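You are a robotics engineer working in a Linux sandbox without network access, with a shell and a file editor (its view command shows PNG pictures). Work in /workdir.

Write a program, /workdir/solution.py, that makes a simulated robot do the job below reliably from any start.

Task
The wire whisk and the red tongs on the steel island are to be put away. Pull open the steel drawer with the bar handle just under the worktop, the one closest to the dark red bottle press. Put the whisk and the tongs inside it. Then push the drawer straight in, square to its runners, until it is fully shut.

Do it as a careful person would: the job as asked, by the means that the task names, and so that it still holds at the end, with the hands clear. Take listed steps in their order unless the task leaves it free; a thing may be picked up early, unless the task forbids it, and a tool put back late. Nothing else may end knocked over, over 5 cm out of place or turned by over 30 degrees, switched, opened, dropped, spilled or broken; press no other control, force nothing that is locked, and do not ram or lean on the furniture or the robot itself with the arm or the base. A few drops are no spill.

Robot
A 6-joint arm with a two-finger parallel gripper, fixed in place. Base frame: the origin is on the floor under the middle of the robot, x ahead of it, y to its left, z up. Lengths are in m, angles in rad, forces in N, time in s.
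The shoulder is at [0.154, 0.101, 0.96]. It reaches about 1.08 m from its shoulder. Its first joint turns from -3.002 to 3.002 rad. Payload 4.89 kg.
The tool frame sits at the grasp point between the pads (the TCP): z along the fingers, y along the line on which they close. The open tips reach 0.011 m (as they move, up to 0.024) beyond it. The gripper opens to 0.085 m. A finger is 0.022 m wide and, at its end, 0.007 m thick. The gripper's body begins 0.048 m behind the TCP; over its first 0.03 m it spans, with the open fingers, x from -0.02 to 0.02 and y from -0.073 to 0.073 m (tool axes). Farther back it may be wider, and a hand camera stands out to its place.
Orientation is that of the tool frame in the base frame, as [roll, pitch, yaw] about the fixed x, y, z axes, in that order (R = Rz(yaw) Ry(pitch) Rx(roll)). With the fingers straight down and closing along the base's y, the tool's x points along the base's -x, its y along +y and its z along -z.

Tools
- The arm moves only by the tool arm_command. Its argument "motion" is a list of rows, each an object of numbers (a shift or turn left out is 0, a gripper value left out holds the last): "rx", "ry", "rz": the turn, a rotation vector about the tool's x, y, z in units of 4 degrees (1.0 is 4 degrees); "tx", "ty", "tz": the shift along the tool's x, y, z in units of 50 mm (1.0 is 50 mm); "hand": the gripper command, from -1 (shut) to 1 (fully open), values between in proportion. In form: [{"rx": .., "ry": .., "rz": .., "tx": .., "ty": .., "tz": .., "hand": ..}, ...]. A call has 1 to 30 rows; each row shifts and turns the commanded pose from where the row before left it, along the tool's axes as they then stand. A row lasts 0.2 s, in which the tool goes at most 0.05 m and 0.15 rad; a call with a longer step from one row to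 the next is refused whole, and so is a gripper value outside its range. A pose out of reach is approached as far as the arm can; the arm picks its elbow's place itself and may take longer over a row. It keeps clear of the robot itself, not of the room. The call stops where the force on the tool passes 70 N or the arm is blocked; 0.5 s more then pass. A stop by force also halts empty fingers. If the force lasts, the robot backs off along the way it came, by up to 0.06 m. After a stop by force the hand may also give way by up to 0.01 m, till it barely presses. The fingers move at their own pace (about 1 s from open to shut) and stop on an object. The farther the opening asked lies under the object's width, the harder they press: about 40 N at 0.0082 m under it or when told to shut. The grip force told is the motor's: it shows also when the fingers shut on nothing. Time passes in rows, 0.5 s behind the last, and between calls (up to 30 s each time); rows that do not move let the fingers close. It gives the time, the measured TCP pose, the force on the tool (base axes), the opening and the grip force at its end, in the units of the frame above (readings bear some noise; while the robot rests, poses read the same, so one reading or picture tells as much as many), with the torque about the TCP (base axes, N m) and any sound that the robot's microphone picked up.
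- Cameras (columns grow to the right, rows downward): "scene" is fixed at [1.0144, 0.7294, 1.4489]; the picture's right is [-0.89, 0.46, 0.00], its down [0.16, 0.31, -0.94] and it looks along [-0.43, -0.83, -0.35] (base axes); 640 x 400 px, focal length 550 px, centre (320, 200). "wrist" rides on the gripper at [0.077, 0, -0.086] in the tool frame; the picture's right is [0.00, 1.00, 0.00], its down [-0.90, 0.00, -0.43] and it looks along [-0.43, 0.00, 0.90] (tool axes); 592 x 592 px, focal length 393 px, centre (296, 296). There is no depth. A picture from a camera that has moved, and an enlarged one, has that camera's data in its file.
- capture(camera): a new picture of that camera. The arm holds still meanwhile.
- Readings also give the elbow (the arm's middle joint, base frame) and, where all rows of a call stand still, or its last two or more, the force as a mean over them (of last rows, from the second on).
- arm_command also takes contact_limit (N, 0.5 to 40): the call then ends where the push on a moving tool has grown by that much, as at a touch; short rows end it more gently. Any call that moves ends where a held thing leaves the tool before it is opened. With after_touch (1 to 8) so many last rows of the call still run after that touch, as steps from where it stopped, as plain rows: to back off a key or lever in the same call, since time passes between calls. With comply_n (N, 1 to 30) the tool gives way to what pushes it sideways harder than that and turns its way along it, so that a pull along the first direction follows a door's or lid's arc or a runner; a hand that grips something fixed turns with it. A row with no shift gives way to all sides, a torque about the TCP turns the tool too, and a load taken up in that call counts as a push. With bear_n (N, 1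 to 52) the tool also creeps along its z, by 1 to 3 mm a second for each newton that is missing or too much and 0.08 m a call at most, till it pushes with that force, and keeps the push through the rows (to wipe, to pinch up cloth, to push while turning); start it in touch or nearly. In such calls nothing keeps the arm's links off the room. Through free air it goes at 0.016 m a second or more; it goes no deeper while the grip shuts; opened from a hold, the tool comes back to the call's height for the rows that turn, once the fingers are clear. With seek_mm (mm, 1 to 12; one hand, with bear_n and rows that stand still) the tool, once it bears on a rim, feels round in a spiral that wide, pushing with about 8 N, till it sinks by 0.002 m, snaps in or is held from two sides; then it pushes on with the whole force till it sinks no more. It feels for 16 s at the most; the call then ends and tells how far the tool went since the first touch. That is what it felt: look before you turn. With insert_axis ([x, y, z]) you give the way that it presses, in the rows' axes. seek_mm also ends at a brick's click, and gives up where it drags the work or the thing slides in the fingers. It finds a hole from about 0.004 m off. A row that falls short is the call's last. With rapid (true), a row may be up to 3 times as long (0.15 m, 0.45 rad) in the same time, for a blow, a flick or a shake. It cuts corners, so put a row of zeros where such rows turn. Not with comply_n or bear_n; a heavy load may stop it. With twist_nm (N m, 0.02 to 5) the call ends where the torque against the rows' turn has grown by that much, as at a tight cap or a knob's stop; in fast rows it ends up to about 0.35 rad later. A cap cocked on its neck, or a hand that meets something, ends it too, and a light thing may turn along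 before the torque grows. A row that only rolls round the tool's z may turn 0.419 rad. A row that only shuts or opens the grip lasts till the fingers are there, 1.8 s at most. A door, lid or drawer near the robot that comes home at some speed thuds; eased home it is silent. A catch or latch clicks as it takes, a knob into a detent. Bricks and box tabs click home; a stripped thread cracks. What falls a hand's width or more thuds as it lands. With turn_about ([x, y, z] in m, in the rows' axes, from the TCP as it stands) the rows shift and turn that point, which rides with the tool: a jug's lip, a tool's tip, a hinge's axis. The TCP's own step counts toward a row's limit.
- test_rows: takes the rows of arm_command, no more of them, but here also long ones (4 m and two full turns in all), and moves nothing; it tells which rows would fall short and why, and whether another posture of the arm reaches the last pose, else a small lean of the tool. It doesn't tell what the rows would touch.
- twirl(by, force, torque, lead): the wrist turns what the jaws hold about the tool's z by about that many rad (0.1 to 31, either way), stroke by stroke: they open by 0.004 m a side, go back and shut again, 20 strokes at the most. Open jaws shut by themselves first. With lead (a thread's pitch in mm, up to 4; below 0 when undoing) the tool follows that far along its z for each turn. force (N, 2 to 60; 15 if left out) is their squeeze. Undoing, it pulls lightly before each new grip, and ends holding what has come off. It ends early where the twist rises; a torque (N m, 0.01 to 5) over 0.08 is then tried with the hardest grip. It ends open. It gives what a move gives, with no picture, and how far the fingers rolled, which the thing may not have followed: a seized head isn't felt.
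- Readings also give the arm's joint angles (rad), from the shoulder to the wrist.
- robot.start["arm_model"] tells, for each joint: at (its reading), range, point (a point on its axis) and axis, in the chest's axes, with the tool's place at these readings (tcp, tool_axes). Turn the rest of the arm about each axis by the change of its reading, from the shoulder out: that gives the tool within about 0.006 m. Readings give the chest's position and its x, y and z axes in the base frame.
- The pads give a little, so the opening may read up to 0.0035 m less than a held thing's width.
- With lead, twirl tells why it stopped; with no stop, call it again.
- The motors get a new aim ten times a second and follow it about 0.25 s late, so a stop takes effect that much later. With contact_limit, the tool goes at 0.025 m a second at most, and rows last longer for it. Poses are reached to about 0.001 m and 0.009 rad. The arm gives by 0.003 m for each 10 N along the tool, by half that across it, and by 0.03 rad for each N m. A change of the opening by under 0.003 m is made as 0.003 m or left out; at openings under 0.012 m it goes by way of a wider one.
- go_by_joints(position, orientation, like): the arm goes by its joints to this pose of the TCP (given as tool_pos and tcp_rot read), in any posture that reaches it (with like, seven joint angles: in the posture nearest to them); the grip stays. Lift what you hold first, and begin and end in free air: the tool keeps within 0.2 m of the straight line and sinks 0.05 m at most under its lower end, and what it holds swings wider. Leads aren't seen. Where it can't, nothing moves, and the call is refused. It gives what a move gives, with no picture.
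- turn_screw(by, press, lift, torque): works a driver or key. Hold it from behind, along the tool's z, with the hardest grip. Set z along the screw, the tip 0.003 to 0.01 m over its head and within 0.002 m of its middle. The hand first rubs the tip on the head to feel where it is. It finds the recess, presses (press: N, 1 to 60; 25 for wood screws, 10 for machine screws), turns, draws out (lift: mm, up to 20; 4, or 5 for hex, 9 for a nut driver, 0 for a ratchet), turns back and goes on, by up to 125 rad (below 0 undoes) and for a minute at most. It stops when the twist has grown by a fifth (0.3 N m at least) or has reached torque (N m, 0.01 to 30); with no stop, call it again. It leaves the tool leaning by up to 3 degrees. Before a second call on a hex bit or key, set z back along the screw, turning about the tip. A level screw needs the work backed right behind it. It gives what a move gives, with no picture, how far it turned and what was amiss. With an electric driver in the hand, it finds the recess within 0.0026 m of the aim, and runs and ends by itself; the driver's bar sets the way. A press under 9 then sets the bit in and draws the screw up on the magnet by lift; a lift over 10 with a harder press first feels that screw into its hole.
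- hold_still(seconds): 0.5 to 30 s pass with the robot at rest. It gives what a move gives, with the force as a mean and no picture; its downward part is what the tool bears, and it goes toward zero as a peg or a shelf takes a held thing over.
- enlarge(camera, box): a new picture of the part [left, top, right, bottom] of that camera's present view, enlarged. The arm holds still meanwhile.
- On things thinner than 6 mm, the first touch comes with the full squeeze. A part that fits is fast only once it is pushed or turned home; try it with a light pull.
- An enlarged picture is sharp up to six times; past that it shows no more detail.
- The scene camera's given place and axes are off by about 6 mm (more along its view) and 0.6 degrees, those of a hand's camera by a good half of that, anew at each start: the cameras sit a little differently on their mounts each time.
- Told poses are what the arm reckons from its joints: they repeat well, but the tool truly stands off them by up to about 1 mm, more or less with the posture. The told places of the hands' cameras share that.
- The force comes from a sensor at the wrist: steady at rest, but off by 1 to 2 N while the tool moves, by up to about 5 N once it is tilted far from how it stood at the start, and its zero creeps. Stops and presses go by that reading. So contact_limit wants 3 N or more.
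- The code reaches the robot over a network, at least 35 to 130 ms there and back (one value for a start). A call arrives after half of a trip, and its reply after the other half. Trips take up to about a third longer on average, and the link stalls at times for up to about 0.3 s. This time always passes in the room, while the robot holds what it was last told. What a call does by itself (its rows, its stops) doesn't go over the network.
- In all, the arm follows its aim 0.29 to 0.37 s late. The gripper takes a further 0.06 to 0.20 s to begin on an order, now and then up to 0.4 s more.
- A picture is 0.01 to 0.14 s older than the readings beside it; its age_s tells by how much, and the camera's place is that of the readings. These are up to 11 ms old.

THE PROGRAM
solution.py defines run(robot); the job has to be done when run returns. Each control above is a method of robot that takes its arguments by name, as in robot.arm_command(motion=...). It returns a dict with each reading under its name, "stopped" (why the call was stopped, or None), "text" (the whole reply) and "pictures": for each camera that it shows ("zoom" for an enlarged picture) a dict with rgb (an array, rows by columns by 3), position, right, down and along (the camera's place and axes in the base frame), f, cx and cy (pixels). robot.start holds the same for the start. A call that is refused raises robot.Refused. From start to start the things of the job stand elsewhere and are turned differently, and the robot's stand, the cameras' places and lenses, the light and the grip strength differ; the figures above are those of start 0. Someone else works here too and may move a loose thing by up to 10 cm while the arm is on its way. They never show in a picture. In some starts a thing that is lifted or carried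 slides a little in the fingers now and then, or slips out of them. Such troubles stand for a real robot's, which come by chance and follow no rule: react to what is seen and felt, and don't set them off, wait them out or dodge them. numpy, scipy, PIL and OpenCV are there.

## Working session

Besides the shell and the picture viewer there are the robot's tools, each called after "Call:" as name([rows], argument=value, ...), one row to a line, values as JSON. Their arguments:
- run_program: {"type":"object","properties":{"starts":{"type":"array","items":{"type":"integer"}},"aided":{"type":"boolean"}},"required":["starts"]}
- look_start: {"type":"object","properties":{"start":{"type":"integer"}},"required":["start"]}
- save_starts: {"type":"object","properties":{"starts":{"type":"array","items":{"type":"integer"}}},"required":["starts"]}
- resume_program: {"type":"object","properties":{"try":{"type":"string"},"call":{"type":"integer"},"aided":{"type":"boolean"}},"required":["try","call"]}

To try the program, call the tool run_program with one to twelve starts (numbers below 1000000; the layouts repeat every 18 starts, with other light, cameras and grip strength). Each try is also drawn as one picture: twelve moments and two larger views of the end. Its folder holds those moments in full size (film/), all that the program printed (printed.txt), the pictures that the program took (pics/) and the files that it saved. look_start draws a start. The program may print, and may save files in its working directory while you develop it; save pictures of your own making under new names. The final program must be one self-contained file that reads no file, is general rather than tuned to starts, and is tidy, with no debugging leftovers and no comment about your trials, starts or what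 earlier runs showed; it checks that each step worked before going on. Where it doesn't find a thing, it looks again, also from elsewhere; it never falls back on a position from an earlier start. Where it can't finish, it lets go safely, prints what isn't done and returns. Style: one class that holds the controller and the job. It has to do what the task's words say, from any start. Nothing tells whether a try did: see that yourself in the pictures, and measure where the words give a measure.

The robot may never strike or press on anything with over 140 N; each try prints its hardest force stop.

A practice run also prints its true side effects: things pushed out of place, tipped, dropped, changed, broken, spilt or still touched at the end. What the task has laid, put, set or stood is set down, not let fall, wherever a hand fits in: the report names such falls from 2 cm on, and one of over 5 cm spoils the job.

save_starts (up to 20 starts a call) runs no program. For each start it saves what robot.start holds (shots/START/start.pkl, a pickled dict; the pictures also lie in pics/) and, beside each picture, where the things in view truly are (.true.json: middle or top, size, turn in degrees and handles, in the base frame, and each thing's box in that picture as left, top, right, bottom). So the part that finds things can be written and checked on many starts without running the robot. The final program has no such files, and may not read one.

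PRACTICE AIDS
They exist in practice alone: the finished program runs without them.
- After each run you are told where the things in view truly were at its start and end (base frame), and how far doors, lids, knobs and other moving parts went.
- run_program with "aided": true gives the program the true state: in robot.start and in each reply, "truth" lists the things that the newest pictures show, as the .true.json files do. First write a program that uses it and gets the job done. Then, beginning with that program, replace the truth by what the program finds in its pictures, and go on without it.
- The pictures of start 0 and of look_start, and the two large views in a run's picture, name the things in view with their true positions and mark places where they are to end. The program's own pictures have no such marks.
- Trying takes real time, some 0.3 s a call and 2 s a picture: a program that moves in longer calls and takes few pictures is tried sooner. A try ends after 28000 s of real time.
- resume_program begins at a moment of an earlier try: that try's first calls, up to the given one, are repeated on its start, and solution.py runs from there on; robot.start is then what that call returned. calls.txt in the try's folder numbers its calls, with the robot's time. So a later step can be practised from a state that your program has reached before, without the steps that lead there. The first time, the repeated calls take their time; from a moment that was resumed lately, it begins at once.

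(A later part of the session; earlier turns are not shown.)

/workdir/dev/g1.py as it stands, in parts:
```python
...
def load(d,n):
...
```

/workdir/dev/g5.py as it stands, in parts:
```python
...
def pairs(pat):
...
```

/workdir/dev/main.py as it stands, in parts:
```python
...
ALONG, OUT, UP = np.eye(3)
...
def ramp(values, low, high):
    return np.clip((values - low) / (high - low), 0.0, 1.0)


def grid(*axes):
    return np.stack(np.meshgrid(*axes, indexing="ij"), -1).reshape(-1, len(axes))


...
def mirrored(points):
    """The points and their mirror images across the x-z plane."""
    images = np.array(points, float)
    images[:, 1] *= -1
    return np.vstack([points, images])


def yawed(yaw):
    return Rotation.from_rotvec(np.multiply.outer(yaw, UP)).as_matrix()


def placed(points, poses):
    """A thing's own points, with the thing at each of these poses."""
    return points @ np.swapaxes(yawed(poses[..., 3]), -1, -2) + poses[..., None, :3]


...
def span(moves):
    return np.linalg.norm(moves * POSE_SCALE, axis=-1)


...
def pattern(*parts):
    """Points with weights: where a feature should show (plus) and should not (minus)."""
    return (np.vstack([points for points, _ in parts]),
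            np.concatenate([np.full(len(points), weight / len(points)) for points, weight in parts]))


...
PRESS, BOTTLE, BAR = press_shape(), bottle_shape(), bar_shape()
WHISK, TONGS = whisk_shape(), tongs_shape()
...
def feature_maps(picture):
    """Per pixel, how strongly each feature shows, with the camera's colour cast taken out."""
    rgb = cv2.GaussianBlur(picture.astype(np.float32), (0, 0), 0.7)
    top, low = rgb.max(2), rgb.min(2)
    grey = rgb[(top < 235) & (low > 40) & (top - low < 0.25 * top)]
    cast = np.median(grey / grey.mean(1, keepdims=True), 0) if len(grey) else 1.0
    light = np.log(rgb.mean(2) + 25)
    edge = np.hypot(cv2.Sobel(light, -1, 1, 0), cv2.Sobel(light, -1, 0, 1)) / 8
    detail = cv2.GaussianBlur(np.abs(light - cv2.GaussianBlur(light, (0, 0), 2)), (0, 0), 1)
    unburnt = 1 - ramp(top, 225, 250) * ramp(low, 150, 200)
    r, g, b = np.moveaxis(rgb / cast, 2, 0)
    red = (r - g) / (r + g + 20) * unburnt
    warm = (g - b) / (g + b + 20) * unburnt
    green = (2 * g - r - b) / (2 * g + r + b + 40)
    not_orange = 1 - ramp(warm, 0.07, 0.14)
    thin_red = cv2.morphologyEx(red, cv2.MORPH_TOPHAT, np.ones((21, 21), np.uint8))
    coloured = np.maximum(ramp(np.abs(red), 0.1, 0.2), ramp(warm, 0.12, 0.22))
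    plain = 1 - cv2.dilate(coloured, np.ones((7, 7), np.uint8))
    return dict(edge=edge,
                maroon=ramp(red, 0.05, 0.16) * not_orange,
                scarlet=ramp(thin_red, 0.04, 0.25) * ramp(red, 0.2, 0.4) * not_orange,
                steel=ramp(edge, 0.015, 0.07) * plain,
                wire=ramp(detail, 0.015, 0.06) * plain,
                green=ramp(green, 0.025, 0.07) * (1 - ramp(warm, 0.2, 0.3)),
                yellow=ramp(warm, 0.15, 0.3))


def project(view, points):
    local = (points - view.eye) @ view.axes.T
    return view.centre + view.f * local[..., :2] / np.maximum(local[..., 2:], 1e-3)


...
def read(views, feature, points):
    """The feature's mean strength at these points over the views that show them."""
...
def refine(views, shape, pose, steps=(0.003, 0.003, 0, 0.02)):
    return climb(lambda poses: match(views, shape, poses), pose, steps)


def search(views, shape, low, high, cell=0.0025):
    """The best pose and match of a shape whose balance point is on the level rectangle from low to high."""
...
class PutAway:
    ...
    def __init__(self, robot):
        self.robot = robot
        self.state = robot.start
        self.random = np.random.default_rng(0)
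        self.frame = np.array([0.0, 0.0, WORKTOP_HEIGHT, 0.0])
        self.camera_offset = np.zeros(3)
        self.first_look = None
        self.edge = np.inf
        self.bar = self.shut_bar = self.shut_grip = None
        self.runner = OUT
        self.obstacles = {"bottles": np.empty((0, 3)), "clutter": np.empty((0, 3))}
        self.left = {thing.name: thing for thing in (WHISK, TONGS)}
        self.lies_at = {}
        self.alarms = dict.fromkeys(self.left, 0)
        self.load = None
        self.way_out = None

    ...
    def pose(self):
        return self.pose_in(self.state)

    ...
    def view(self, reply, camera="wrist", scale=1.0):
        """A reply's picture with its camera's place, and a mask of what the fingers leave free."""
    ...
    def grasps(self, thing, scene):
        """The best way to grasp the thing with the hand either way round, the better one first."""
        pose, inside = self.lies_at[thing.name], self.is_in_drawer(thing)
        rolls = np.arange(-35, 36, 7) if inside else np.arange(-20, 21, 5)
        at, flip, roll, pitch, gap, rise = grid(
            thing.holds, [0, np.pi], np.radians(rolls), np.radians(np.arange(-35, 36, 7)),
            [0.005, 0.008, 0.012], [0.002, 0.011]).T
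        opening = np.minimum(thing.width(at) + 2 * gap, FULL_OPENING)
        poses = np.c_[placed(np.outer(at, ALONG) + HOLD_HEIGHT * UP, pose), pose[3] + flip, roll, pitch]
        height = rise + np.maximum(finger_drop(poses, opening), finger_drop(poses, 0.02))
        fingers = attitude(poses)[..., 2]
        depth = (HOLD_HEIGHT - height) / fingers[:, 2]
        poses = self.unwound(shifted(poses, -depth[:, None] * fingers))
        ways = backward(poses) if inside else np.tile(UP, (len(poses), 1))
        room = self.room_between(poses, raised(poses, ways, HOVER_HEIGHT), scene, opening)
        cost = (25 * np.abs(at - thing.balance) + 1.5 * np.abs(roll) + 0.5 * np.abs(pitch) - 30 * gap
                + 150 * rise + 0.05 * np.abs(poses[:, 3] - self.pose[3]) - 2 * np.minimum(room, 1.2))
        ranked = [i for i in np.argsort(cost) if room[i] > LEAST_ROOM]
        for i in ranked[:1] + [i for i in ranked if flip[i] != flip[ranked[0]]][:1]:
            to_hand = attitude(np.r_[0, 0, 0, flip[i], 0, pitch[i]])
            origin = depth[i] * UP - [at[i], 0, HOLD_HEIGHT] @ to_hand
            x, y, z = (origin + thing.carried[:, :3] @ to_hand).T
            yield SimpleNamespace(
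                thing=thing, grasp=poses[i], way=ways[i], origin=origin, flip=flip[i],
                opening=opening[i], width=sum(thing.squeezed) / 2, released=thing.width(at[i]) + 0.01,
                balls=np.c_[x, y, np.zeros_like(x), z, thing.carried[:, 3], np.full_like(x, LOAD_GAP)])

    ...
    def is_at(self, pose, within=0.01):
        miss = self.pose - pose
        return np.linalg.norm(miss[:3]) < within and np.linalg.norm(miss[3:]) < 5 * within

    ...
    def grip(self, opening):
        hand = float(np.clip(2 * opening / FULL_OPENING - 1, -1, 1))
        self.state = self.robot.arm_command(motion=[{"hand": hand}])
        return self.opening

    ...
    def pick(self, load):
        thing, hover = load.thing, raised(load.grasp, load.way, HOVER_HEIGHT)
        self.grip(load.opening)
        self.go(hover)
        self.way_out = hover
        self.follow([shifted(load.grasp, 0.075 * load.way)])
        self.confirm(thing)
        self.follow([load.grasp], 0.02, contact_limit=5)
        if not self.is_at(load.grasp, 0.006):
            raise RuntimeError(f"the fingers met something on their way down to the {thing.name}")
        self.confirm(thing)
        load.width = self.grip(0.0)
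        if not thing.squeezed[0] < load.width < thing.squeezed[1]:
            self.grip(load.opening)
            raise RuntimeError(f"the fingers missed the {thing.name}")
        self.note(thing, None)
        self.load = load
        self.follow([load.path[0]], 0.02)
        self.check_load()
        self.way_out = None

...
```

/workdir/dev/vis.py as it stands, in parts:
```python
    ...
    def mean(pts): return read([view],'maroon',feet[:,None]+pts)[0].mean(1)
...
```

View /workdir/pics/s1.png

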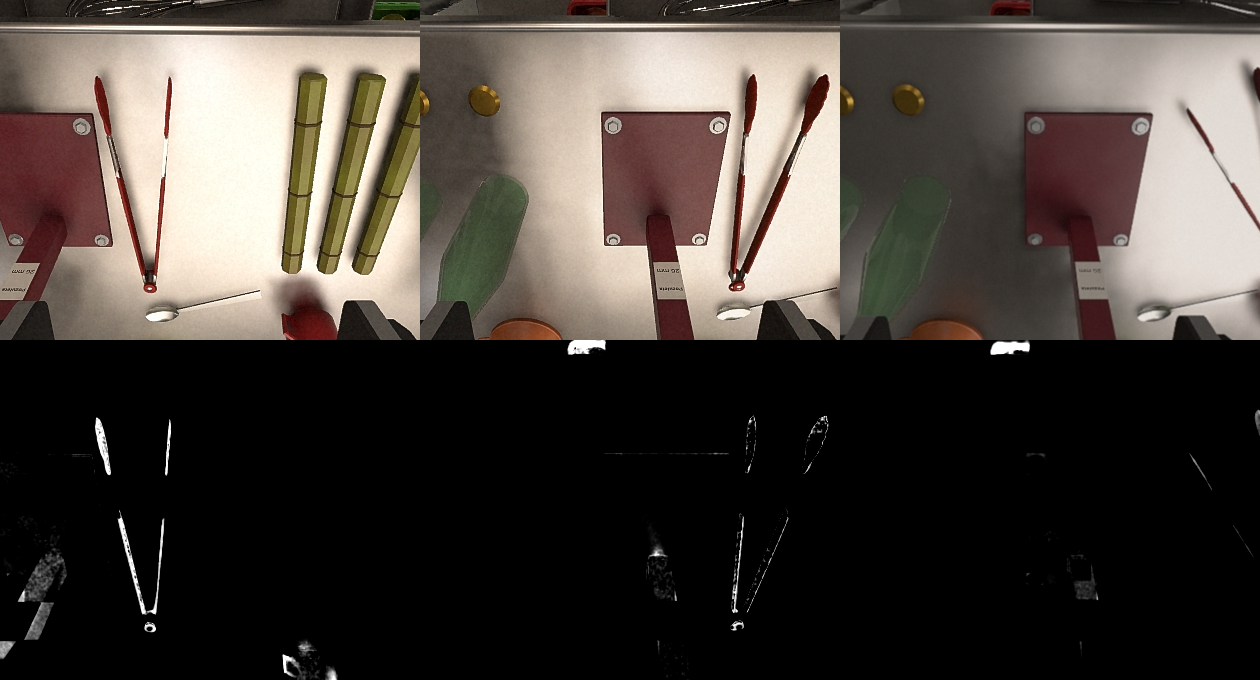

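```bash
cd /workdir && cat dev/g7.py | head -60; ls runs | grep -c start; ls -d runs/*/cap05.pkl | wc -l; nproc
```

```text
from g5 import *
import main,time
from multiprocessing import Pool
data=[p for pat in sys.argv[2:] for p in pairs(pat)]
def run1(a):
    i,wr,th=a; th=WHISK if th=='whisk' else TONGS; d,n,k,me,replies=data[i]
    if wr: main.WR[:]=wr
    views=[me.view(r) for r in replies]; t0=time.process_time()
    p,q=search(views,th,*box(me,k)); t=me.truth.get(th.name)
    if t is not None and (t[2]>-0.05)==(k=='W'):
        e=(p-t)[:3]@yawed(t[3]); return k,1,q,e[0]*1000,e[1]*1000,np.degrees((p[3]-t[3]+np.pi)%(2*np.pi)-np.pi)
    return k,0,q,time.process_time()-t0,p[0],p[1]
if __name__=='__main__':
  cv2.setNumThreads(1)
  for wr,th in eval(sys.argv[1]):
    with Pool(2) as P: res=P.map(run1,[(i,wr,th) for i in range(len(data))])
    print(wr,th)
    for k in 'WD':
        A=np.array([r[2:] for r in res if r[0]==k and r[1]]); B=np.array([r[2:] for r in res if r[0]==k and not r[1]]+[[0,0,0,0]]*2)
        print('  ',k,'present',np.sort(A[:,0])[[0,1,len(A)//2]],'absent',np.sort(B[:,0])[[-1,-2,len(B)//2]],B[B[:,0].argmax(),1:],'err min',A[:,1:].min(0),'max',A[:,1:].max(0))
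76
33
2
```

```bash
cd /workdir && cat dev/g5.py; ls shots | head -3; ls shots/0; ls -d runs/*/cap05.pkl | cut -d/ -f2 | tr '\n' ' '
```

```text
from g1 import *
import re
def pairs(pat):
    for d in sorted(glob.glob(f'/workdir/runs/{pat}')):
        d=d.split('/')[-1]; caps=[]
        for f in sorted(glob.glob(f'/workdir/runs/{d}/cap*.pkl'))[4:]:
            n=int(f[-6:-4]); me,reply=load(d,n); v=me.view(reply)
            kind='W' if abs(v.eye[2]-0.39)<0.03 and v.axes[2][1]<-0.5 else 'D' if abs(v.eye[2]-0.2)<0.02 and v.eye[1]>0.3 else None
            caps.append((n,kind,me,reply,v))
        i=0
        while i<len(caps)-1:
            if caps[i][1] and caps[i][1]==caps[i+1][1]:
                yield d,caps[i][0],caps[i][1],caps[i+1][2],[caps[i][3],caps[i+1][3]]; i+=2
            else: i+=1
def box(me,kind):
    if kind=='W': return (-0.4,-0.22,0.0),(0.5,me.edge-0.03,0.0)
    x=me.bar[0]; return (x-DRAWER_HALF_WIDTH+0.04,me.bar[1]+DRAWER_BACK+0.04,me.floor),(x+DRAWER_HALF_WIDTH-0.04,me.bar[1]+DRAWER_FRONT-0.02,me.floor+0.006)
if __name__=='__main__':
    data=[p for pat in sys.argv[1:] for p in pairs(pat)]
    for d,n,kind,me,replies in data:
        views=[me.view(r) for r in replies]; out=''
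        for th in (WHISK,TONGS):
            p,q=search(views,th,*box(me,kind)); t=me.truth.get(th.name)
            present=t is not None and (t[2]>-0.05)==(kind=='W')
            if present: e=(p-t)[:3]@yawed(t[3]); out+=' | %s %.2f err %4.0f %4.0f %4.0f'%(th.name,q,e[0]*1000,e[1]*1000,np.degrees((p[3]-t[3]+np.pi)%(2*np.pi)-np.pi))
            else: out+=' | absent %.2f               '%q
        print(d,n,kind,out)
0
1
10
pics
start.pkl
010_start2 011_start0 011_start1 011_start15 011_start7 011_start9 012_start2 014_start11 014_start12 014_start3 014_start7 014_start9 018_start10 018_start13 018_start14 018_start15 018_start4 018_start5 018_start6 018_start8 019_start16 019_start17 019_start18 019_start19 019_start20 019_start21 019_start22 019_start23 019_start24 019_start25 019_start26 019_start27 021_start105 
```

```bash
cd /workdir/dev && cat > h2.py <<'EOF'
from g5 import *
import main
def chans(picture):
    rgb = cv2.GaussianBlur(picture.astype(np.float32), (0, 0), 0.7)
    top, low = rgb.max(2), rgb.min(2)
    grey = rgb[(top < 235) & (low > 40) & (top - low < 0.25 * top)]
    cast = np.median(grey / grey.mean(1, keepdims=True), 0)
    return np.moveaxis(rgb / cast, 2, 0)
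for d in sorted(glob.glob('/workdir/runs/0[12][189]_start*')):
    d=d.split('/')[-1]
    try: me,reply=load(d,8)
    except Exception as e: continue
    v=me.view(reply); r,g,b=chans(reply['pictures']['wrist']['rgb'])
    red=(r-g)/(r+g+20); warm=(g-b)/(g+b+20); hue=(g-b)/(np.abs(r-b)+20)
    t=me.truth.get('tongs')
    def px(P):
        p=np.rint(project(v,P)).astype(int); p=p[(p>=0).all(1)&(p<592).all(1)]; return p[:,1],p[:,0]
    out=d
    for name,P in (('tongs',placed(TONGS.pattern[0][:80],t) if t is not None else None),('funnel',grid(np.linspace(-0.24,-0.16,9),np.linspace(-0.24,-0.16,9),[0.05])),('plate',PRESS.pattern[0][:35])):
        if P is None: continue
        i=px(P); k=red[i]>(0.2 if name!='plate' else 0.05)
        if k.sum()>3: out+=' | %s red %.2f warm %.2f hue %.2f..%.2f'%(name,np.median(red[i][k]),np.median(warm[i][k]),*np.percentile(hue[i][k],[10,90]))
    print(out)
EOF
python3 h2.py
```

```text
011_start0 | tongs red 0.52 warm 0.02 hue 0.00..0.02 | funnel red 0.26 warm 0.21 hue 0.23..0.28 | plate red 0.15 warm -0.03 hue -0.14..-0.09
011_start1 | tongs red 0.45 warm -0.01 hue -0.03..0.02 | funnel red 0.25 warm 0.20 hue 0.25..0.29 | plate red 0.29 warm -0.06 hue -0.15..-0.13
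011_start15 | tongs red 0.46 warm 0.04 hue 0.02..0.04 | funnel red 0.24 warm 0.21 hue 0.27..0.32 | plate red 0.24 warm -0.05 hue -0.15..-0.11
011_start7 | tongs red 0.47 warm 0.03 hue 0.01..0.03 | funnel red 0.25 warm 0.21 hue 0.26..0.30 | plate red 0.27 warm -0.06 hue -0.14..-0.11
011_start9 | tongs red 0.52 warm 0.06 hue -0.01..0.05 | funnel red 0.25 warm 0.22 hue 0.25..0.29 | plate red 0.14 warm -0.03 hue -0.12..-0.08
018_start10 | tongs red 0.45 warm 0.06 hue 0.03..0.09 | funnel red 0.25 warm 0.20 hue 0.25..0.31 | plate red 0.18 warm -0.03 hue -0.13..-0.07
018_start13 | tongs red 0.49 warm 0.04 hue 0.01..0.04 | funnel red 0.25 warm 0.21 hue 0.25..0.30 | plate red 0.17 warm -0.04 hue -0.14..-0.11
018_start14 | tongs red 0.34 warm 0.00 hue -0.03..0.04 | funnel red 0.25 warm 0.20 hue 0.24..0.29 | plate red 0.25 warm -0.05 hue -0.15..-0.09
018_start15 | tongs red 0.46 warm 0.03 hue 0.02..0.04 | funnel red 0.24 warm 0.21 hue 0.27..0.33 | plate red 0.25 warm -0.05 hue -0.14..-0.11
018_start4 | tongs red 0.48 warm 0.05 hue 0.02..0.04 | funnel red 0.26 warm 0.22 hue 0.25..0.30 | plate red 0.17 warm -0.03 hue -0.12..-0.08
018_start5 | tongs red 0.45 warm 0.03 hue 0.01..0.04 | funnel red 0.25 warm 0.22 hue 0.25..0.30 | plate red 0.20 warm -0.04 hue -0.13..-0.09
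018_start6 | tongs red 0.37 warm 0.03 hue 0.01..0.05 | funnel red 0.25 warm 0.22 hue 0.25..0.30 | plate red 0.25 warm -0.05 hue -0.14..-0.10
018_start8 | tongs red 0.53 warm 0.05 hue 0.00..0.04 | funnel red 0.26 warm 0.22 hue 0.25..0.30 | plate red 0.16 warm -0.03 hue -0.13..-0.08
019_start16 | tongs red 0.51 warm 0.03 hue 0.01..0.04 | funnel red 0.25 warm 0.21 hue 0.25..0.29 | plate red 0.18 warm -0.04 hue -0.14..-0.09
019_start17 | tongs red 0.53 warm 0.06 hue 0.03..0.04 | funnel red 0.25 warm 0.21 hue 0.26..0.30 | plate red 0.18 warm -0.03 hue -0.12..-0.10
019_start18 | tongs red 0.51 warm 0.05 hue 0.02..0.05 | funnel red 0.26 warm 0.22 hue 0.27..0.30 | plate red 0.16 warm -0.03 hue -0.14..-0.09
019_start19 | tongs red 0.34 warm -0.01 hue -0.03..0.01 | funnel red 0.24 warm 0.19 hue 0.22..0.28 | plate red 0.27 warm -0.06 hue -0.15..-0.11
019_start20 | tongs red 0.46 warm 0.06 hue 0.03..0.06 | funnel red 0.25 warm 0.21 hue 0.24..0.29 | plate red 0.15 warm -0.03 hue -0.11..-0.07
019_start21 | tongs red 0.40 warm -0.01 hue -0.03..0.01 | funnel red 0.24 warm 0.17 hue 0.25..0.30 | plate red 0.26 warm -0.06 hue -0.15..-0.13
019_start22 | tongs red 0.50 warm 0.05 hue 0.03..0.04 | funnel red 0.25 warm 0.21 hue 0.26..0.29 | plate red 0.14 warm -0.03 hue -0.12..-0.09
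019_start23 | tongs red 0.30 warm -0.00 hue -0.02..0.01 | funnel red 0.25 warm 0.21 hue 0.23..0.27 | plate red 0.24 warm -0.05 hue -0.14..-0.09
019_start24 | tongs red 0.49 warm 0.04 hue 0.02..0.04 | funnel red 0.26 warm 0.22 hue 0.25..0.29 | plate red 0.15 warm -0.03 hue -0.11..-0.08
019_start25 | tongs red 0.42 warm 0.04 hue 0.02..0.04 | funnel red 0.25 warm 0.22 hue 0.25..0.29 | plate red 0.13 warm -0.03 hue -0.12..-0.09
019_start26 | tongs red 0.36 warm 0.06 hue 0.02..0.09 | funnel red 0.24 warm 0.19 hue 0.24..0.29 | plate red 0.25 warm -0.05 hue -0.14..-0.11
019_start27 | tongs red 0.50 warm 0.03 hue -0.03..0.03 | funnel red 0.26 warm 0.22 hue 0.23..0.29 | plate red 0.15 warm -0.03 hue -0.13..-0.08
021_start105 | tongs red 0.47 warm 0.10 hue 0.03..0.11 | funnel red 0.25 warm 0.20 hue 0.22..0.29 | plate red 0.15 warm -0.02 hue -0.11..-0.06
```

```bash
cd /workdir/dev && python3 g7.py "[(None,'tongs')]" '011*' '014*' '018*' '019*' '021*' && python3 - <<'EOF'
p='/workdir/dev/main.py'
s=open(p).read()
def rep(a,b):
    global s
    assert s.count(a)==1,(a,s.count(a))
    s=s.replace(a,b)
rep('''    not_orange = 1 - ramp(warm, 0.07, 0.14)
''','''    orange = ramp((g - b) / (np.abs(r - b) + 20), 0.13, 0.2)
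''')
rep('''maroon=ramp(red, 0.05, 0.16) * not_orange,''','''maroon=ramp(red, 0.05, 0.16) * (1 - ramp(warm, 0.07, 0.14)),''')
rep('''ramp(red, 0.2, 0.4) * not_orange,''','''ramp(red, 0.2, 0.4) * (1 - orange),''')
open(p,'w').write(s)
EOF
python3 g7.py "[(None,'tongs')]" '011*' '014*' '018*' '019*' '021*'
```

```text
None tongs
   W present [0.49 0.54 0.84] absent [0 0 0] [0 0 0] err min [-10.38 -10.57  -1.04] max [-0.9   3.92  1.64]
   D present [0.77 0.81 0.88] absent [0.13 0.12 0.  ] [ 0.62  0.01 -0.03] err min [-7.38 -2.27 -1.27] max [-1.09  5.52  0.96]
None tongs
   W present [0.54 0.67 0.85] absent [0 0 0] [0 0 0] err min [-10.54 -10.64  -1.03] max [-1.92  3.92  1.62]
   D present [0.86 0.86 0.89] absent [0.13 0.13 0.  ] [ 0.66  0.01 -0.03] err min [-7.38 -2.27 -1.27] max [-0.76  4.95  1.  ]
```

```bash
cd /workdir/dev && cat > h3.py <<'EOF'
from g5 import *
from multiprocessing import Pool
data=[p for pat in sys.argv[1:] for p in pairs(pat) if p[2]=='W']
def run1(i):
    d,n,k,me,replies=data[i]
    views=[me.view(r) for r in replies]; t=me.truth.get('tongs')
    p,q=search(views,TONGS,(-0.35,-0.22,0),(0.45,me.edge-0.025,0))
    e=(p-t)[:3]@yawed(t[3])
    for v in views:
        m=np.zeros(v.seen.shape,np.uint8)
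        cv2.fillConvexPoly(m,cv2.convexHull(np.rint(project(v,placed(TONGS.solid,p))).astype(np.int32)),1)
        v.maps['scarlet']*=1-cv2.dilate(m,np.ones((7,7),np.uint8))
    p2,q2=search(views,TONGS,(-0.35,-0.22,0),(0.45,me.edge-0.025,0))
    return d,n,q,e[0]*1000,e[1]*1000,q2,p2
if __name__=='__main__':
    cv2.setNumThreads(1)
    with Pool(2) as P: res=P.map(run1,range(len(data)))
    for r in sorted(res,key=lambda r:-abs(r[4]))[:5]: print(r[0],r[1],'%.2f %.0f %.0f'%r[2:5])
    for r in sorted(res,key=lambda r:-r[5])[:4]: print('absent',r[0],r[1],'%.2f'%r[5],r[6])
EOF
python3 h3.py '011*' '014*' '018*' '019*' '021*'
```

```text
019_start27 13 0.70 -7 -11
014_start9 7 0.68 -6 -5
014_start9 13 0.68 -6 -5
014_start12 7 0.83 -7 4
011_start9 12 0.68 -6 -4
absent 018_start5 7 0.25 [ 0.34 -0.31  0.    1.76]
absent 018_start5 13 0.24 [ 0.32 -0.28  0.    1.76]
absent 014_start11 7 0.20 [ 0.32 -0.27  0.    1.78]
absent 014_start11 13 0.19 [ 0.32 -0.27  0.    1.81]
```

```bash
cd /workdir && python3 - <<'EOF'
p='/workdir/dev/main.py'
s=open(p).read()
def rep(a,b):
    global s
    assert s.count(a)==1,(a,s.count(a))
    s=s.replace(a,b)
rep('''        self.alarms = dict.fromkeys(self.left, 0)
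''','''        self.alarms = dict.fromkeys(self.left, 0)
        self.failed_grasps = []
''')
rep('''                + 150 * rise + 0.05 * np.abs(poses[:, 3] - self.pose[3]) - 2 * np.minimum(room, 1.2))
''','''                + 150 * rise + 0.05 * np.abs(poses[:, 3] - self.pose[3]) - 2 * np.minimum(room, 1.2)
                + sum(1 - ramp(span(poses - failed), 0.01, 0.04) for failed in self.failed_grasps))
''')
rep('''        if not self.is_at(load.grasp, 0.006):
            raise''','''        if not self.is_at(load.grasp, 0.006):
            self.failed_grasps.append(load.grasp)
            raise''')
rep('''            self.grip(load.opening)
            raise RuntimeError(f"the fingers missed the {thing.name}")''','''            self.grip(load.opening)
            self.failed_grasps.append(load.grasp)
            raise RuntimeError(f"the fingers missed the {thing.name}")''')
open(p,'w').write(s)
EOF
cat dev/main.py dev/debug.py > solution.py
```

```text
(no output)
```

Call:
run_program(starts=[45,63,81,99,28,29,30,31,32,33,34,35], aided=true)

```text
start 45: the program ran to its end; ended at 237 s after 91 calls; force stops 0; side effects: none; picture: runs/022_start45/film.png
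truly, at the start (base frame, m): crown cap drawer middle [0.777, 0.001, 0.736], slid to 0.0 (shut 0.0, open 0.32); whisk middle [0.813, 0.035, 0.927], turned 135.0 degrees; tongs middle [0.742, -0.182, 0.917], turned 45.0 degrees
truly, at the end (base frame, m): crown cap drawer middle [0.777, 0.001, 0.736], slid to 0.0 (shut 0.0, open 0.32); tongs middle [0.828, -0.038, 0.714], turned 46.0 degrees
truly, parts that move: crown cap drawer slides from 0 (shut) to 320 (open) mm: 0 at the start, 0 to 320 on the way, 0 at the end; capper lever turns from 100 (shut) to -4 (open) degrees: 100 at the start, 100 to 100 on the way, 100 at the end; cane syrup pump slides from 0 (shut) to 13 (open) mm: -0 at the start, -0 to -0 on the way, -0 at the end
Trouble: a close look does not show the whisk in the same place.
Done: the whisk and the tongs are in the drawer, and it is shut.

start 63: the program ran to its end; ended at 206 s after 81 calls; force stops 0; side effects: none; picture: runs/022_start63/film.png
truly, at the start (base frame, m): crown cap drawer middle [0.777, 0.001, 0.736], slid to 0.0 (shut 0.0, open 0.32); whisk middle [0.813, 0.035, 0.927], turned 135.0 degrees; tongs middle [0.742, -0.182, 0.917], turned 45.0 degrees; crown cap middle [0.488, -0.177, 0.902], turned 135.0 degrees; glass juice bottle middle [0.566, -0.255, 1.01], turned -135.0 degrees; crown cap middle [0.438, -0.226, 0.902], turned 135.0 degrees; sugar cane length middle [0.88, 0.089, 0.912], turned -131.0 degrees; sugar cane length middle [0.916, 0.124, 0.912], turned -133.0 degrees; glass juice bottle middle [0.495, -0.325, 1.01], turned -135.0 degrees; capper lever middle [0.739, -0.174, 1.298], turned to 100.0 degrees (shut 100.0, open -4.0); sugar cane length middle [0.951,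 0.159, 0.912], turned -135.0 degrees; coffee spoon middle [0.948, -0.127, 0.903], turned -120.0 degrees
truly, at the end (base frame, m): crown cap drawer middle [0.777, 0.001, 0.736], slid to -0.0 (shut 0.0, open 0.32); whisk middle [0.893, -0.111, 0.726], turned 43.0 degrees; tongs middle [0.828, -0.043, 0.714], turned 46.0 degrees
truly, parts that move: crown cap drawer slides from 0 (shut) to 320 (open) mm: 0 at the start, 0 to 320 on the way, -0 at the end; capper lever turns from 100 (shut) to -4 (open) degrees: 100 at the start, 100 to 100 on the way, 100 at the end
Done: the whisk and the tongs are in the drawer, and it is shut.

start 81: the program ran to its end; ended at 267 s after 103 calls; force stops 0; side effects: none; picture: runs/022_start81/film.png
truly, at the start (base frame, m): crown cap drawer middle [0.777, 0.001, 0.736], slid to 0.0 (shut 0.0, open 0.32); whisk middle [0.813, 0.035, 0.927], turned 135.0 degrees; tongs middle [0.742, -0.182, 0.917], turned 45.0 degrees; crown cap middle [0.488, -0.177, 0.902], turned 135.0 degrees; crown cap middle [0.438, -0.226, 0.902], turned 135.0 degrees
truly, at the end (base frame, m): crown cap drawer middle [0.777, 0.001, 0.736], slid to 0.0 (shut 0.0, open 0.32); tongs middle [0.829, -0.042, 0.714], turned 46.0 degrees
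truly, parts that move: crown cap drawer slides from 0 (shut) to 320 (open) mm: 0 at the start, 0 to 320 on the way, 0 at the end; capper lever turns from 100 (shut) to -4 (open) degrees: 100 at the start, 100 to 100 on the way, 100 at the end
Trouble: a close look does not show the tongs in the same place.
Trouble: a close look does not show the tongs in the same place.
Done: the whisk and the tongs are in the drawer, and it is shut.

start 99: the program ran to its end; ended at 235 s after 91 calls; force stops 0; side effects: none; picture: runs/022_start99/film.png
truly, at the start (base frame, m): crown cap drawer middle [0.777, 0.001, 0.736], slid to 0.0 (shut 0.0, open 0.32); whisk middle [0.813, 0.035, 0.927], turned 135.0 degrees; tongs middle [0.742, -0.182, 0.917], turned 45.0 degrees
truly, at the end (base frame, m): crown cap drawer middle [0.777, 0.001, 0.736], slid to 0.0 (shut 0.0, open 0.32); tongs middle [0.832, -0.039, 0.714], turned 45.0 degrees
truly, parts that move: crown cap drawer slides from 0 (shut) to 320 (open) mm: 0 at the start, 0 to 320 on the way, 0 at the end; capper lever turns from 100 (shut) to -4 (open) degrees: 100 at the start, 100 to 100 on the way, 100 at the end
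Trouble: a close look does not show the whisk in the same place.
Done: the whisk and the tongs are in the drawer, and it is shut.

start 28: the program ran to its end; ended at 189 s after 80 calls; force stops 0; side effects: none; picture: runs/022_start28/film.png
truly, at the start (base frame, m): crown cap drawer middle [0.741, -0.105, 0.736], slid to 0.0 (shut 0.0, open 0.32); whisk middle [0.764, -0.073, 0.927], turned 138.0 degrees; tongs middle [0.71, -0.173, 0.916], turned -36.0 degrees; capper lever middle [0.704, -0.28, 1.298], turned to 100.0 degrees (shut 100.0, open -4.0); glass juice bottle middle [0.53, -0.361, 1.01], turned -135.0 degrees; crown cap middle [0.453, -0.283, 0.902], turned 135.0 degrees; glass juice bottle middle [0.46, -0.431, 1.01], turned -135.0 degrees; crown cap middle [0.403, -0.332, 0.902], turned 135.0 degrees; sugar cane length middle [0.845, -0.017, 0.912], turned -131.0 degrees; coffee spoon middle [0.912, -0.233, 0.903], turned -120.0 degrees; sugar cane length middle [0.88, 0.018, 0.912], turned -133.0 degrees
truly, at the end (base frame, m): crown cap drawer middle [0.741, -0.105, 0.736], slid to 0.0 (shut 0.0, open 0.32); tongs middle [0.79, -0.146, 0.714], turned 45.0 degrees
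truly, parts that move: crown cap drawer slides from 0 (shut) to 320 (open) mm: 0 at the start, 0 to 320 on the way, 0 at the end; capper lever turns from 100 (shut) to -4 (open) degrees: 100 at the start, 100 to 100 on the way, 100 at the end
Done: the whisk and the tongs are in the drawer, and it is shut.

start 29: the program ran to its end; ended at 194 s after 80 calls; force stops 0; side effects: none; picture: runs/022_start29/film.png
truly, at the start (base frame, m): crown cap drawer middle [0.648, 0.55, 0.736], slid to 0.0 (shut 0.0, open 0.32); whisk middle [0.65, 0.6, 0.927], turned 180.0 degrees; island drawer3 top [0.735, 0.55, 0.699], turned -90.0 degrees; tongs middle [0.603, 0.527, 0.912], turned 4.0 degrees
truly, at the end (base frame, m): crown cap drawer middle [0.648, 0.55, 0.736], slid to -0.0 (shut 0.0, open 0.32); island drawer3 top [0.735, 0.55, 0.699], turned -90.0 degrees; tongs middle [0.716, 0.557, 0.714], turned 90.0 degrees
truly, parts that move: crown cap drawer slides from 0 (shut) to 320 (open) mm: 0 at the start, 0 to 320 on the way, -0 at the end; capper lever turns from 100 (shut) to -4 (open) degrees: 100 at the start, 100 to 100 on the way, 100 at the end
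Done: the whisk and the tongs are in the drawer, and it is shut.

start 30: the program ran to its end; ended at 183 s after 80 calls; force stops 0; side effects: none; picture: runs/022_start30/film.png
truly, at the start (base frame, m): crown cap drawer middle [0.777, -0.07, 0.736], slid to 0.0 (shut 0.0, open 0.32); whisk middle [0.813, -0.035, 0.927], turned 135.0 degrees; tongs middle [0.76, -0.091, 0.915], turned 134.0 degrees; glass juice bottle middle [0.495, -0.396, 1.01], turned -135.0 degrees; glass juice bottle middle [0.566, -0.325, 1.01], turned -135.0 degrees; capper lever middle [0.739, -0.244, 1.298], turned to 100.0 degrees (shut 100.0, open -4.0); crown cap middle [0.438, -0.297, 0.902], turned 135.0 degrees; crown cap middle [0.488, -0.247, 0.902], turned 135.0 degrees
truly, at the end (base frame, m): crown cap drawer middle [0.777, -0.07, 0.736], slid to 0.0 (shut 0.0, open 0.32); whisk middle [0.889, -0.176, 0.724], turned 40.0 degrees; tongs middle [0.832, -0.108, 0.714], turned 46.0 degrees
truly, parts that move: crown cap drawer slides from 0 (shut) to 320 (open) mm: 0 at the start, 0 to 320 on the way, 0 at the end; capper lever turns from 100 (shut) to -4 (open) degrees: 100 at the start, 100 to 100 on the way, 100 at the end
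Done: the whisk and the tongs are in the drawer, and it is shut.

start 31: the program ran to its end; ended at 188 s after 80 calls; force stops 0; side effects: none; picture: runs/022_start31/film.png
truly, at the start (base frame, m): crown cap drawer middle [0.812, -0.105, 0.736], slid to 0.0 (shut 0.0, open 0.32); whisk middle [0.849, -0.071, 0.927], turned 135.0 degrees; tongs middle [0.759, -0.101, 0.915], turned 138.0 degrees; glass juice bottle middle [0.601, -0.361, 1.01], turned -135.0 degrees; glass juice bottle middle [0.53, -0.431, 1.01], turned -135.0 degrees; crown cap middle [0.523, -0.283, 0.902], turned 135.0 degrees; crown cap middle [0.474, -0.332, 0.902], turned 135.0 degrees; capper lever middle [0.775, -0.28, 1.298], turned to 100.0 degrees (shut 100.0, open -4.0); funnel middle [0.778, -0.566, 0.962], turned -135.0 degrees
truly, at the end (base frame, m): crown cap drawer middle [0.812, -0.105, 0.736], slid to 0.0 (shut 0.0, open 0.32); whisk middle [0.921, -0.206, 0.724], turned 45.0 degrees; tongs middle [0.867, -0.141, 0.714], turned 44.0 degrees
truly, parts that move: crown cap drawer slides from 0 (shut) to 320 (open) mm: 0 at the start, 0 to 320 on the way, 0 at the end; capper lever turns from 100 (shut) to -4 (open) degrees: 100 at the start, 100 to 100 on the way, 100 at the end
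Done: the whisk and the tongs are in the drawer, and it is shut.

start 32: the program ran to its end; ended at 192 s after 80 calls; force stops 0; side effects: none; picture: runs/022_start32/film.png
truly, at the start (base frame, m): crown cap drawer middle [0.741, -0.105, 0.736], slid to 0.0 (shut 0.0, open 0.32); whisk middle [0.778, -0.071, 0.927], turned 135.0 degrees; tongs middle [0.705, -0.128, 0.915], turned -34.0 degrees; capper lever middle [0.704, -0.28, 1.298], turned to 100.0 degrees (shut 100.0, open -4.0)
truly, at the end (base frame, m): crown cap drawer middle [0.741, -0.105, 0.736], slid to 0.0 (shut 0.0, open 0.32); tongs middle [0.794, -0.14, 0.714], turned 45.0 degrees
truly, parts that move: crown cap drawer slides from 0 (shut) to 320 (open) mm: 0 at the start, 0 to 320 on the way, 0 at the end; capper lever turns from 100 (shut) to -4 (open) degrees: 100 at the start, 100 to 100 on the way, 100 at the end
Done: the whisk and the tongs are in the drawer, and it is shut.

start 33: the program ran to its end; ended at 181 s after 80 calls; force stops 0; side effects: none; picture: runs/022_start33/film.png
truly, at the start (base frame, m): crown cap drawer middle [0.598, 0.5, 0.736], slid to 0.0 (shut 0.0, open 0.32); whisk middle [0.609, 0.519, 0.927], turned -2.0 degrees; tongs middle [0.625, 0.445, 0.915], turned 180.0 degrees; glass juice bottle middle [0.63, 0.07, 1.01], turned -90.0 degrees; glass juice bottle middle [0.63, 0.17, 1.01], turned -90.0 degrees; crown cap middle [0.52, 0.1, 0.902], turned -180.0 degrees; crown cap middle [0.52, 0.17, 0.902], turned -180.0 degrees; capper lever middle [0.695, 0.35, 1.298], turned to 100.0 degrees (shut 100.0, open -4.0)
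truly, at the end (base frame, m): crown cap drawer middle [0.598, 0.5, 0.736], slid to 0.0 (shut 0.0, open 0.32); tongs middle [0.666, 0.509, 0.714], turned 91.0 degrees
truly, parts that move: crown cap drawer slides from 0 (shut) to 320 (open) mm: 0 at the start, 0 to 320 on the way, 0 at the end; capper lever turns from 100 (shut) to -4 (open) degrees: 100 at the start, 100 to 100 on the way, 100 at the end
Done: the whisk and the tongs are in the drawer, and it is shut.

start 34: the program ran to its end; ended at 186 s after 80 calls; force stops 0; side effects: none; picture: runs/022_start34/film.png
truly, at the start (base frame, m): crown cap drawer middle [0.777, -0.07, 0.736], slid to 0.0 (shut 0.0, open 0.32); whisk middle [0.823, -0.024, 0.927], turned 137.0 degrees; tongs middle [0.757, -0.127, 0.915], turned 135.0 degrees; glass juice bottle middle [0.566, -0.325, 1.01], turned -135.0 degrees; capper lever middle [0.739, -0.244, 1.298], turned to 100.0 degrees (shut 100.0, open -4.0); crown cap middle [0.488, -0.247, 0.902], turned 135.0 degrees; crown cap middle [0.438, -0.297, 0.902], turned 135.0 degrees; glass juice bottle middle [0.495, -0.396, 1.01], turned -135.0 degrees; sugar cane length middle [0.88, 0.018, 0.912], turned -131.0 degrees
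truly, at the end (base frame, m): crown cap drawer middle [0.777, -0.07, 0.736], slid to 0.0 (shut 0.0, open 0.32); tongs middle [0.83, -0.107, 0.714], turned 45.0 degrees
truly, parts that move: crown cap drawer slides from 0 (shut) to 320 (open) mm: 0 at the start, 0 to 320 on the way, 0 at the end; capper lever turns from 100 (shut) to -4 (open) degrees: 100 at the start, 100 to 100 on the way, 100 at the end
Done: the whisk and the tongs are in the drawer, and it is shut.

start 35: the program ran to its end; ended at 212 s after 92 calls; force stops 0; side effects: none; picture: runs/022_start35/film.png
truly, at the start (base frame, m): crown cap drawer middle [0.812, -0.105, 0.736], slid to 0.0 (shut 0.0, open 0.32); whisk middle [0.832, -0.083, 0.927], turned 133.0 degrees; island drawer3 top [0.873, -0.166, 0.699], turned -135.0 degrees; tongs middle [0.792, -0.162, 0.915], turned 135.0 degrees; glass juice bottle middle [0.601, -0.361, 1.01], turned -135.0 degrees; crown cap middle [0.523, -0.283, 0.902], turned 135.0 degrees; crown cap middle [0.474, -0.332, 0.902], turned 135.0 degrees; glass juice bottle middle [0.53, -0.431, 1.01], turned -135.0 degrees; capper lever middle [0.775, -0.28, 1.298], turned to 100.0 degrees (shut 100.0, open -4.0)
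truly, at the end (base frame, m): crown cap drawer middle [0.812, -0.105, 0.736], slid to 0.0 (shut 0.0, open 0.32); tongs middle [0.865, -0.141, 0.714], turned 46.0 degrees
truly, parts that move: crown cap drawer slides from 0 (shut) to 320 (open) mm: 0 at the start, 0 to 320 on the way, 0 at the end; capper lever turns from 100 (shut) to -4 (open) degrees: 100 at the start, 100 to 100 on the way, 100 at the end
Trouble: a close look does not show the tongs in the same place.
Done: the whisk and the tongs are in the drawer, and it is shut.
```

```bash
cd /workdir && cp dev/main.py solution.py; for s in 45 81 99 35; do echo "=== $s"; grep -E "RAISED|search|TRUE|HEARD|STOP|plan|match" runs/022_start$s/log.txt | grep -B4 -A4 RAISED | cut -c1-150; done
```

```text
=== 45
    search tongs 2 [-0.136 -0.113  0.     0.02 ] 0.67
56 plan () -> [ 0.204 -0.028  0.029  4.726 -0.087 -0.489] origin [-0.033  0.     0.016] open 0.044 place [ 0.115  0.187 -0.165  3.142  0.611 -0.489] c
   cap 9  TRUE whisk [ 0.167 -0.031  0.026] 1.59 t0 TRUE tongs [-0.005 -0.088  0.016] 6.28 t3
    match whisk 0.46 [-13  15  -2]
confirm RAISED a close look does not show the whisk in the same place
   cap 10  TRUE whisk [ 0.167 -0.031  0.026] 1.59 t0 TRUE tongs [-0.005 -0.088  0.016] 6.28 t3
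   cap 11  TRUE whisk [ 0.167 -0.031  0.026] 1.59 t0 TRUE tongs [-0.005 -0.088  0.016] 6.28 t3
    search whisk 2 [ 0.171 -0.062  0.     1.594] 0.72
    search tongs 2 [-0.135 -0.103  0.     6.26 ] 0.67
=== 81
    search tongs 2 [-0.132 -0.107  0.    -0.014] 0.69
107 plan () -> [-0.038 -0.116  0.033  3.128 -0.349  0.244] origin [ 0.1  -0.    0.01] open 0.067 place [ 0.125  0.252 -0.171  3.142  0.     0.244] cpu
   cap 15  TRUE whisk [ 0.16   0.173 -0.171] 6.26 t0 TRUE tongs [-0.006 -0.087  0.02 ] 6.28 t3
    match tongs 0.65 [0 5 1]
confirm RAISED a close look does not show the tongs in the same place
   cap 16  TRUE whisk [ 0.16   0.173 -0.171] 6.26 t0 TRUE tongs [-0.006 -0.087  0.02 ] 6.28 t3
   cap 17  TRUE whisk [ 0.16   0.173 -0.171] 6.26 t0 TRUE tongs [-0.006 -0.087  0.02 ] 6.28 t3
    search tongs 2 [-0.132 -0.107  0.    -0.014] 0.69
136 plan () -> [-0.037 -0.115  0.033  3.127 -0.349  0.244] origin [ 0.1  -0.    0.01] open 0.067 place [ 0.125  0.252 -0.171  3.142  0.     0.244] cpu
   cap 18  TRUE whisk [ 0.16   0.173 -0.171] 6.26 t0 TRUE tongs [-0.006 -0.087  0.02 ] 6.28 t3
    match tongs 0.68 [-1  4  1]
   cap 19  TRUE whisk [ 0.16   0.173 -0.171] 6.26 t0 TRUE tongs [-0.006 -0.087  0.02 ] 6.28 t3
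    match tongs 0.75 [0 5 0]
confirm RAISED a close look does not show the tongs in the same place
   cap 20  TRUE whisk [ 0.16   0.173 -0.171] 6.26 t0 TRUE tongs [-0.006 -0.087  0.02 ] 6.28 t3
   cap 21  TRUE whisk [ 0.16   0.173 -0.171] 6.26 t0 TRUE tongs [-0.006 -0.087  0.02 ] 6.28 t3
    search tongs 2 [-0.132 -0.107  0.    -0.015] 0.68
170 plan () -> [-0.037 -0.115  0.033  3.126 -0.349  0.244] origin [ 0.1  -0.    0.01] open 0.067 place [ 0.125  0.252 -0.171  3.142  0.     0.244] cpu
=== 99
    search tongs 2 [-0.131 -0.108  0.    -0.002] 0.67
56 plan () -> [ 0.204 -0.026  0.028  4.724  0.    -0.489] origin [-0.033  0.     0.015] open 0.044 place [ 0.11   0.19  -0.166  3.142  0.611 -0.489] c
   cap 9  TRUE whisk [0.154 0.001 0.029] 1.82 t40 TRUE tongs [-0.003 -0.088  0.02 ] 0.01 t3
    match whisk 0.27 [-4 15 -2]
confirm RAISED a close look does not show the whisk in the same place
   cap 10  TRUE whisk [0.152 0.001 0.029] 1.82 t36 TRUE tongs [-0.003 -0.088  0.02 ] 0.01 t3
   cap 11  TRUE whisk [0.152 0.001 0.029] 1.82 t36 TRUE tongs [-0.003 -0.088  0.02 ] 0.01 t3
    search whisk 2 [ 0.156 -0.029  0.     1.783] 0.84
    search tongs 2 [-0.136 -0.116  0.     6.316] 0.68
=== 35
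   cap 15  TRUE whisk [ 0.159  0.183 -0.176] 6.27 t36 TRUE tongs [ 0.095 -0.013  0.015] 1.56 t0
    match tongs 0.71 [-1  1  0]
   cap 16  TRUE whisk [ 0.159  0.183 -0.176] 6.27 t36 TRUE tongs [ 0.145 -0.049  0.015] 1.86 t0
    match tongs 0.13 [ 12 -15   2]
confirm RAISED a close look does not show the tongs in the same place
   cap 17  TRUE whisk [ 0.159  0.183 -0.176] 6.27 t36 TRUE tongs [ 0.145 -0.049  0.015] 1.86 t0
   cap 18  TRUE whisk [ 0.159  0.183 -0.176] 6.27 t36 TRUE tongs [ 0.145 -0.049  0.015] 1.86 t0
    search tongs 2 [ 0.197 -0.17   0.     1.86 ] 0.78
130 plan () -> [ 0.162 -0.052  0.028  1.86   0.     0.489] origin [-0.095  0.     0.083] open 0.071 place [ 0.157  0.253 -0.176  0.     0.     0.489] 
```

```bash
cd /workdir/dev && cat > h4.py <<'EOF'
from g5 import *
from multiprocessing import Pool
import copy
data=[p for pat in ['011*','014*','018*','019*','021*','022*'] for p in pairs(pat) if p[3].truth.get('tongs') is not None and (p[3].truth['tongs'][2]>-0.05)==(p[2]=='W')]
def hw(x): return 0.005 + 0.115 * x
def arms(x, margin=0.0, z=0.015): return mirrored(np.c_[x, hw(x) + margin, np.full(len(x), z)])
red = np.r_[np.linspace(0.02, 0.163, 30), np.linspace(0.212, 0.26, 10)]
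hinge = grid([-0.016, -0.006, 0.006], [-0.005, 0.005], [0.02])
def pat(zs,m=0.014,zn=0.015):
    return pattern((np.vstack([arms(red,z=z) for z in zs]), 0.9), (hinge, 0.1), (arms(red, m, zn), -0.4),
                        (arms(red[12:], -m, zn), -0.3), (arms(np.linspace(0.175, 0.2, 6)), -0.1),
                        (arms(np.linspace(0.28, 0.3, 6)), -0.1))
V=eval(sys.argv[1])
def run1(i):
    d,n,k,me,replies=data[i]
    views=[me.view(r) for r in replies]; t=me.truth['tongs']; out=[]
    for v in V:
        th=copy.copy(TONGS); th.pattern=pat(*v)
        p,q=refine(views,th,np.r_[t[:2],0 if k=='W' else me.floor,t[3]]+[0.003,0.003,0,0])
        e=(placed(0.1*ALONG,p)[0]-placed(0.1*ALONG,t)[0])@yawed(t[3])
        out.append((q,e[0]*1000,e[1]*1000))
    return out
if __name__=='__main__':
    cv2.setNumThreads(1)
    with Pool(2) as P: res=np.array(P.map(run1,range(len(data))))
    nine=np.array([int(d[0].split('start')[1])%18==9 and d[2]=='W' for d in data]); W=np.array([d[2]=='W' for d in data])
    for j,v in enumerate(V):
        print(v)
        for name,k in (('nine',nine),('rest',W&~nine),('drawer',~W)):
            A=res[k,j]; print('   %s n=%d q min %.2f med %.2f  along %.0f..%.0f  across %.1f..%.1f mean %.1f'%(name,k.sum(),A[:,0].min(),np.median(A[:,0]),A[:,1].min(),A[:,1].max(),A[:,2].min(),A[:,2].max(),A[:,2].mean()))
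EOF
grep -n "truth" g1.py | head -5; python3 h4.py "[((0.015,),),((0.01,0.02),),((0.012,0.018,0.024),0.014,0.018),((0.014,0.022),0.014,0.018),((0.018,),0.014,0.018),((0.015,0.025),0.014,0.02)]"
```

```text
10:    me.truth={}
11:    for t in c['reply'].get('truth',[]):
15:                me.truth[th.name]=np.r_[p,y-me.frame[3]]
((0.015,),)
   nine n=20 q min 0.65 med 0.67  along -7..1  across -7.9..3.3 mean -2.9
   rest n=84 q min 0.54 med 0.86  along -10..0  across -1.9..4.9 mean 1.5
   drawer n=40 q min 0.86 med 0.89  along -7..-1  across -1.3..4.4 mean 1.3
((0.01, 0.02),)
   nine n=20 q min 0.62 med 0.63  along -6..0  across -7.2..2.5 mean -3.1
   rest n=84 q min 0.43 med 0.78  along -11..-2  across -1.9..4.7 mean 1.4
   drawer n=40 q min 0.73 med 0.84  along -7..-2  across -1.4..4.7 mean 1.2
((0.012, 0.018, 0.024), 0.014, 0.018)
   nine n=20 q min 0.58 med 0.62  along -5..1  across -4.3..5.3 mean -0.4
   rest n=84 q min 0.42 med 0.74  along -10..2  across -1.9..4.6 mean 1.4
   drawer n=40 q min 0.70 med 0.82  along -7..0  across -2.6..6.1 mean 2.0
((0.014, 0.022), 0.014, 0.018)
   nine n=20 q min 0.63 med 0.65  along -5..1  across -4.9..4.1 mean -1.0
   rest n=84 q min 0.46 med 0.78  along -10..2  across -1.9..4.5 mean 1.6
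   drawer n=40 q min 0.75 med 0.86  along -7..-1  across -2.5..5.9 mean 2.0
((0.018,), 0.014, 0.018)
   nine n=20 q min 0.65 med 0.67  along -5..3  across -7.8..3.4 mean -1.4
   rest n=84 q min 0.50 med 0.84  along -12..1  across -2.0..4.6 mean 1.4
   drawer n=40 q min 0.84 med 0.88  along -7..-0  across -1.9..5.1 mean 1.8
((0.015, 0.025), 0.014, 0.02)
   nine n=20 q min 0.61 med 0.63  along -4..3  across -2.8..6.6 mean 1.0
   rest n=84 q min 0.41 med 0.67  along -8..3  across -2.4..4.5 mean 1.3
   drawer n=40 q min 0.66 med 0.81  along -6..0  across -3.2..6.6 mean 2.5
```

```bash
cd /workdir/dev && cat g9.py; python3 h4.py "[((0.015,0.021),0.014,0.018),((0.014,0.018,0.022),0.014,0.018),((0.014,0.018,0.022),0.012,0.018)]"
```

```text
from g1 import *
import time
def sc(me,reply,thing,known):
    along, across, turn = grid(np.arange(-0.1, 0.101, 0.005), np.arange(-0.03, 0.031, 0.002),np.arange(-0.06, 0.061, 0.03)).T
    poses = np.c_[placed(np.c_[along, across - turn * thing.balance, 0 * turn], known), known[3] + turn]
    scores = match([me.view(reply,scale=float(sys.argv[2 if me.pose[2]>0.08 else 3]))], thing, poses)
    ip=scores[(np.abs(along) < 0.028) & (np.abs(across) < 0.009)].max()
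    return '%.2f/%.2f%s'%(ip,scores.max(),'*' if ip<max(.18,scores.max()-.07) else ' ')
for f in sorted(glob.glob(f'/workdir/runs/{sys.argv[1]}/cap*.pkl')):
    d=f.split('/')[-2]; n=int(f[-6:-4])
    if n<8: continue
    me,reply=load(d,n)
    if me.pose[2]>0.15 or me.pose[1]>0.17 and me.pose[2]>0: continue
    cand=[th for th in (WHISK,TONGS) if th.name in me.lies_at]
    th=min(cand,key=lambda th:np.linalg.norm(placed(np.array([[th.balance,0,0]]),me.lies_at[th.name])[0]-me.pose[:3]))
    k=me.lies_at[th.name]; tr=((me.truth[th.name]-k)[:3]@yawed(k[3]))[:2] if th.name in me.truth else None
    print(d,n,th.name,'z %.2f'%me.pose[2],tr,'|',*[sc(me,reply,th,np.r_[placed(np.array([o+[0]]),k)[0],k[3]]) for o in ([0,0],[.05,0],[-.05,0],[.09,0],[-.09,0],[0,.02],[0,-.06],[0.03,.08])])
((0.015, 0.021), 0.014, 0.018)
   nine n=20 q min 0.64 med 0.66  along -4..1  across -5.4..4.2 mean -1.3
   rest n=84 q min 0.48 med 0.81  along -11..2  across -1.9..4.5 mean 1.5
   drawer n=40 q min 0.79 med 0.87  along -7..-0  across -2.2..5.7 mean 2.0
((0.014, 0.018, 0.022), 0.014, 0.018)
   nine n=20 q min 0.64 med 0.66  along -6..1  across -4.9..5.5 mean -0.9
   rest n=84 q min 0.47 med 0.79  along -10..2  across -1.9..4.5 mean 1.5
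   drawer n=40 q min 0.78 med 0.86  along -7..-1  across -2.3..5.7 mean 2.0
((0.014, 0.018, 0.022), 0.012, 0.018)
   nine n=20 q min 0.62 med 0.63  along -6..1  across -5.3..5.5 mean -0.9
   rest n=84 q min 0.47 med 0.79  along -10..2  across -1.9..4.5 mean 1.5
   drawer n=40 q min 0.78 med 0.86  along -7..-1  across -2.3..5.5 mean 2.1
```

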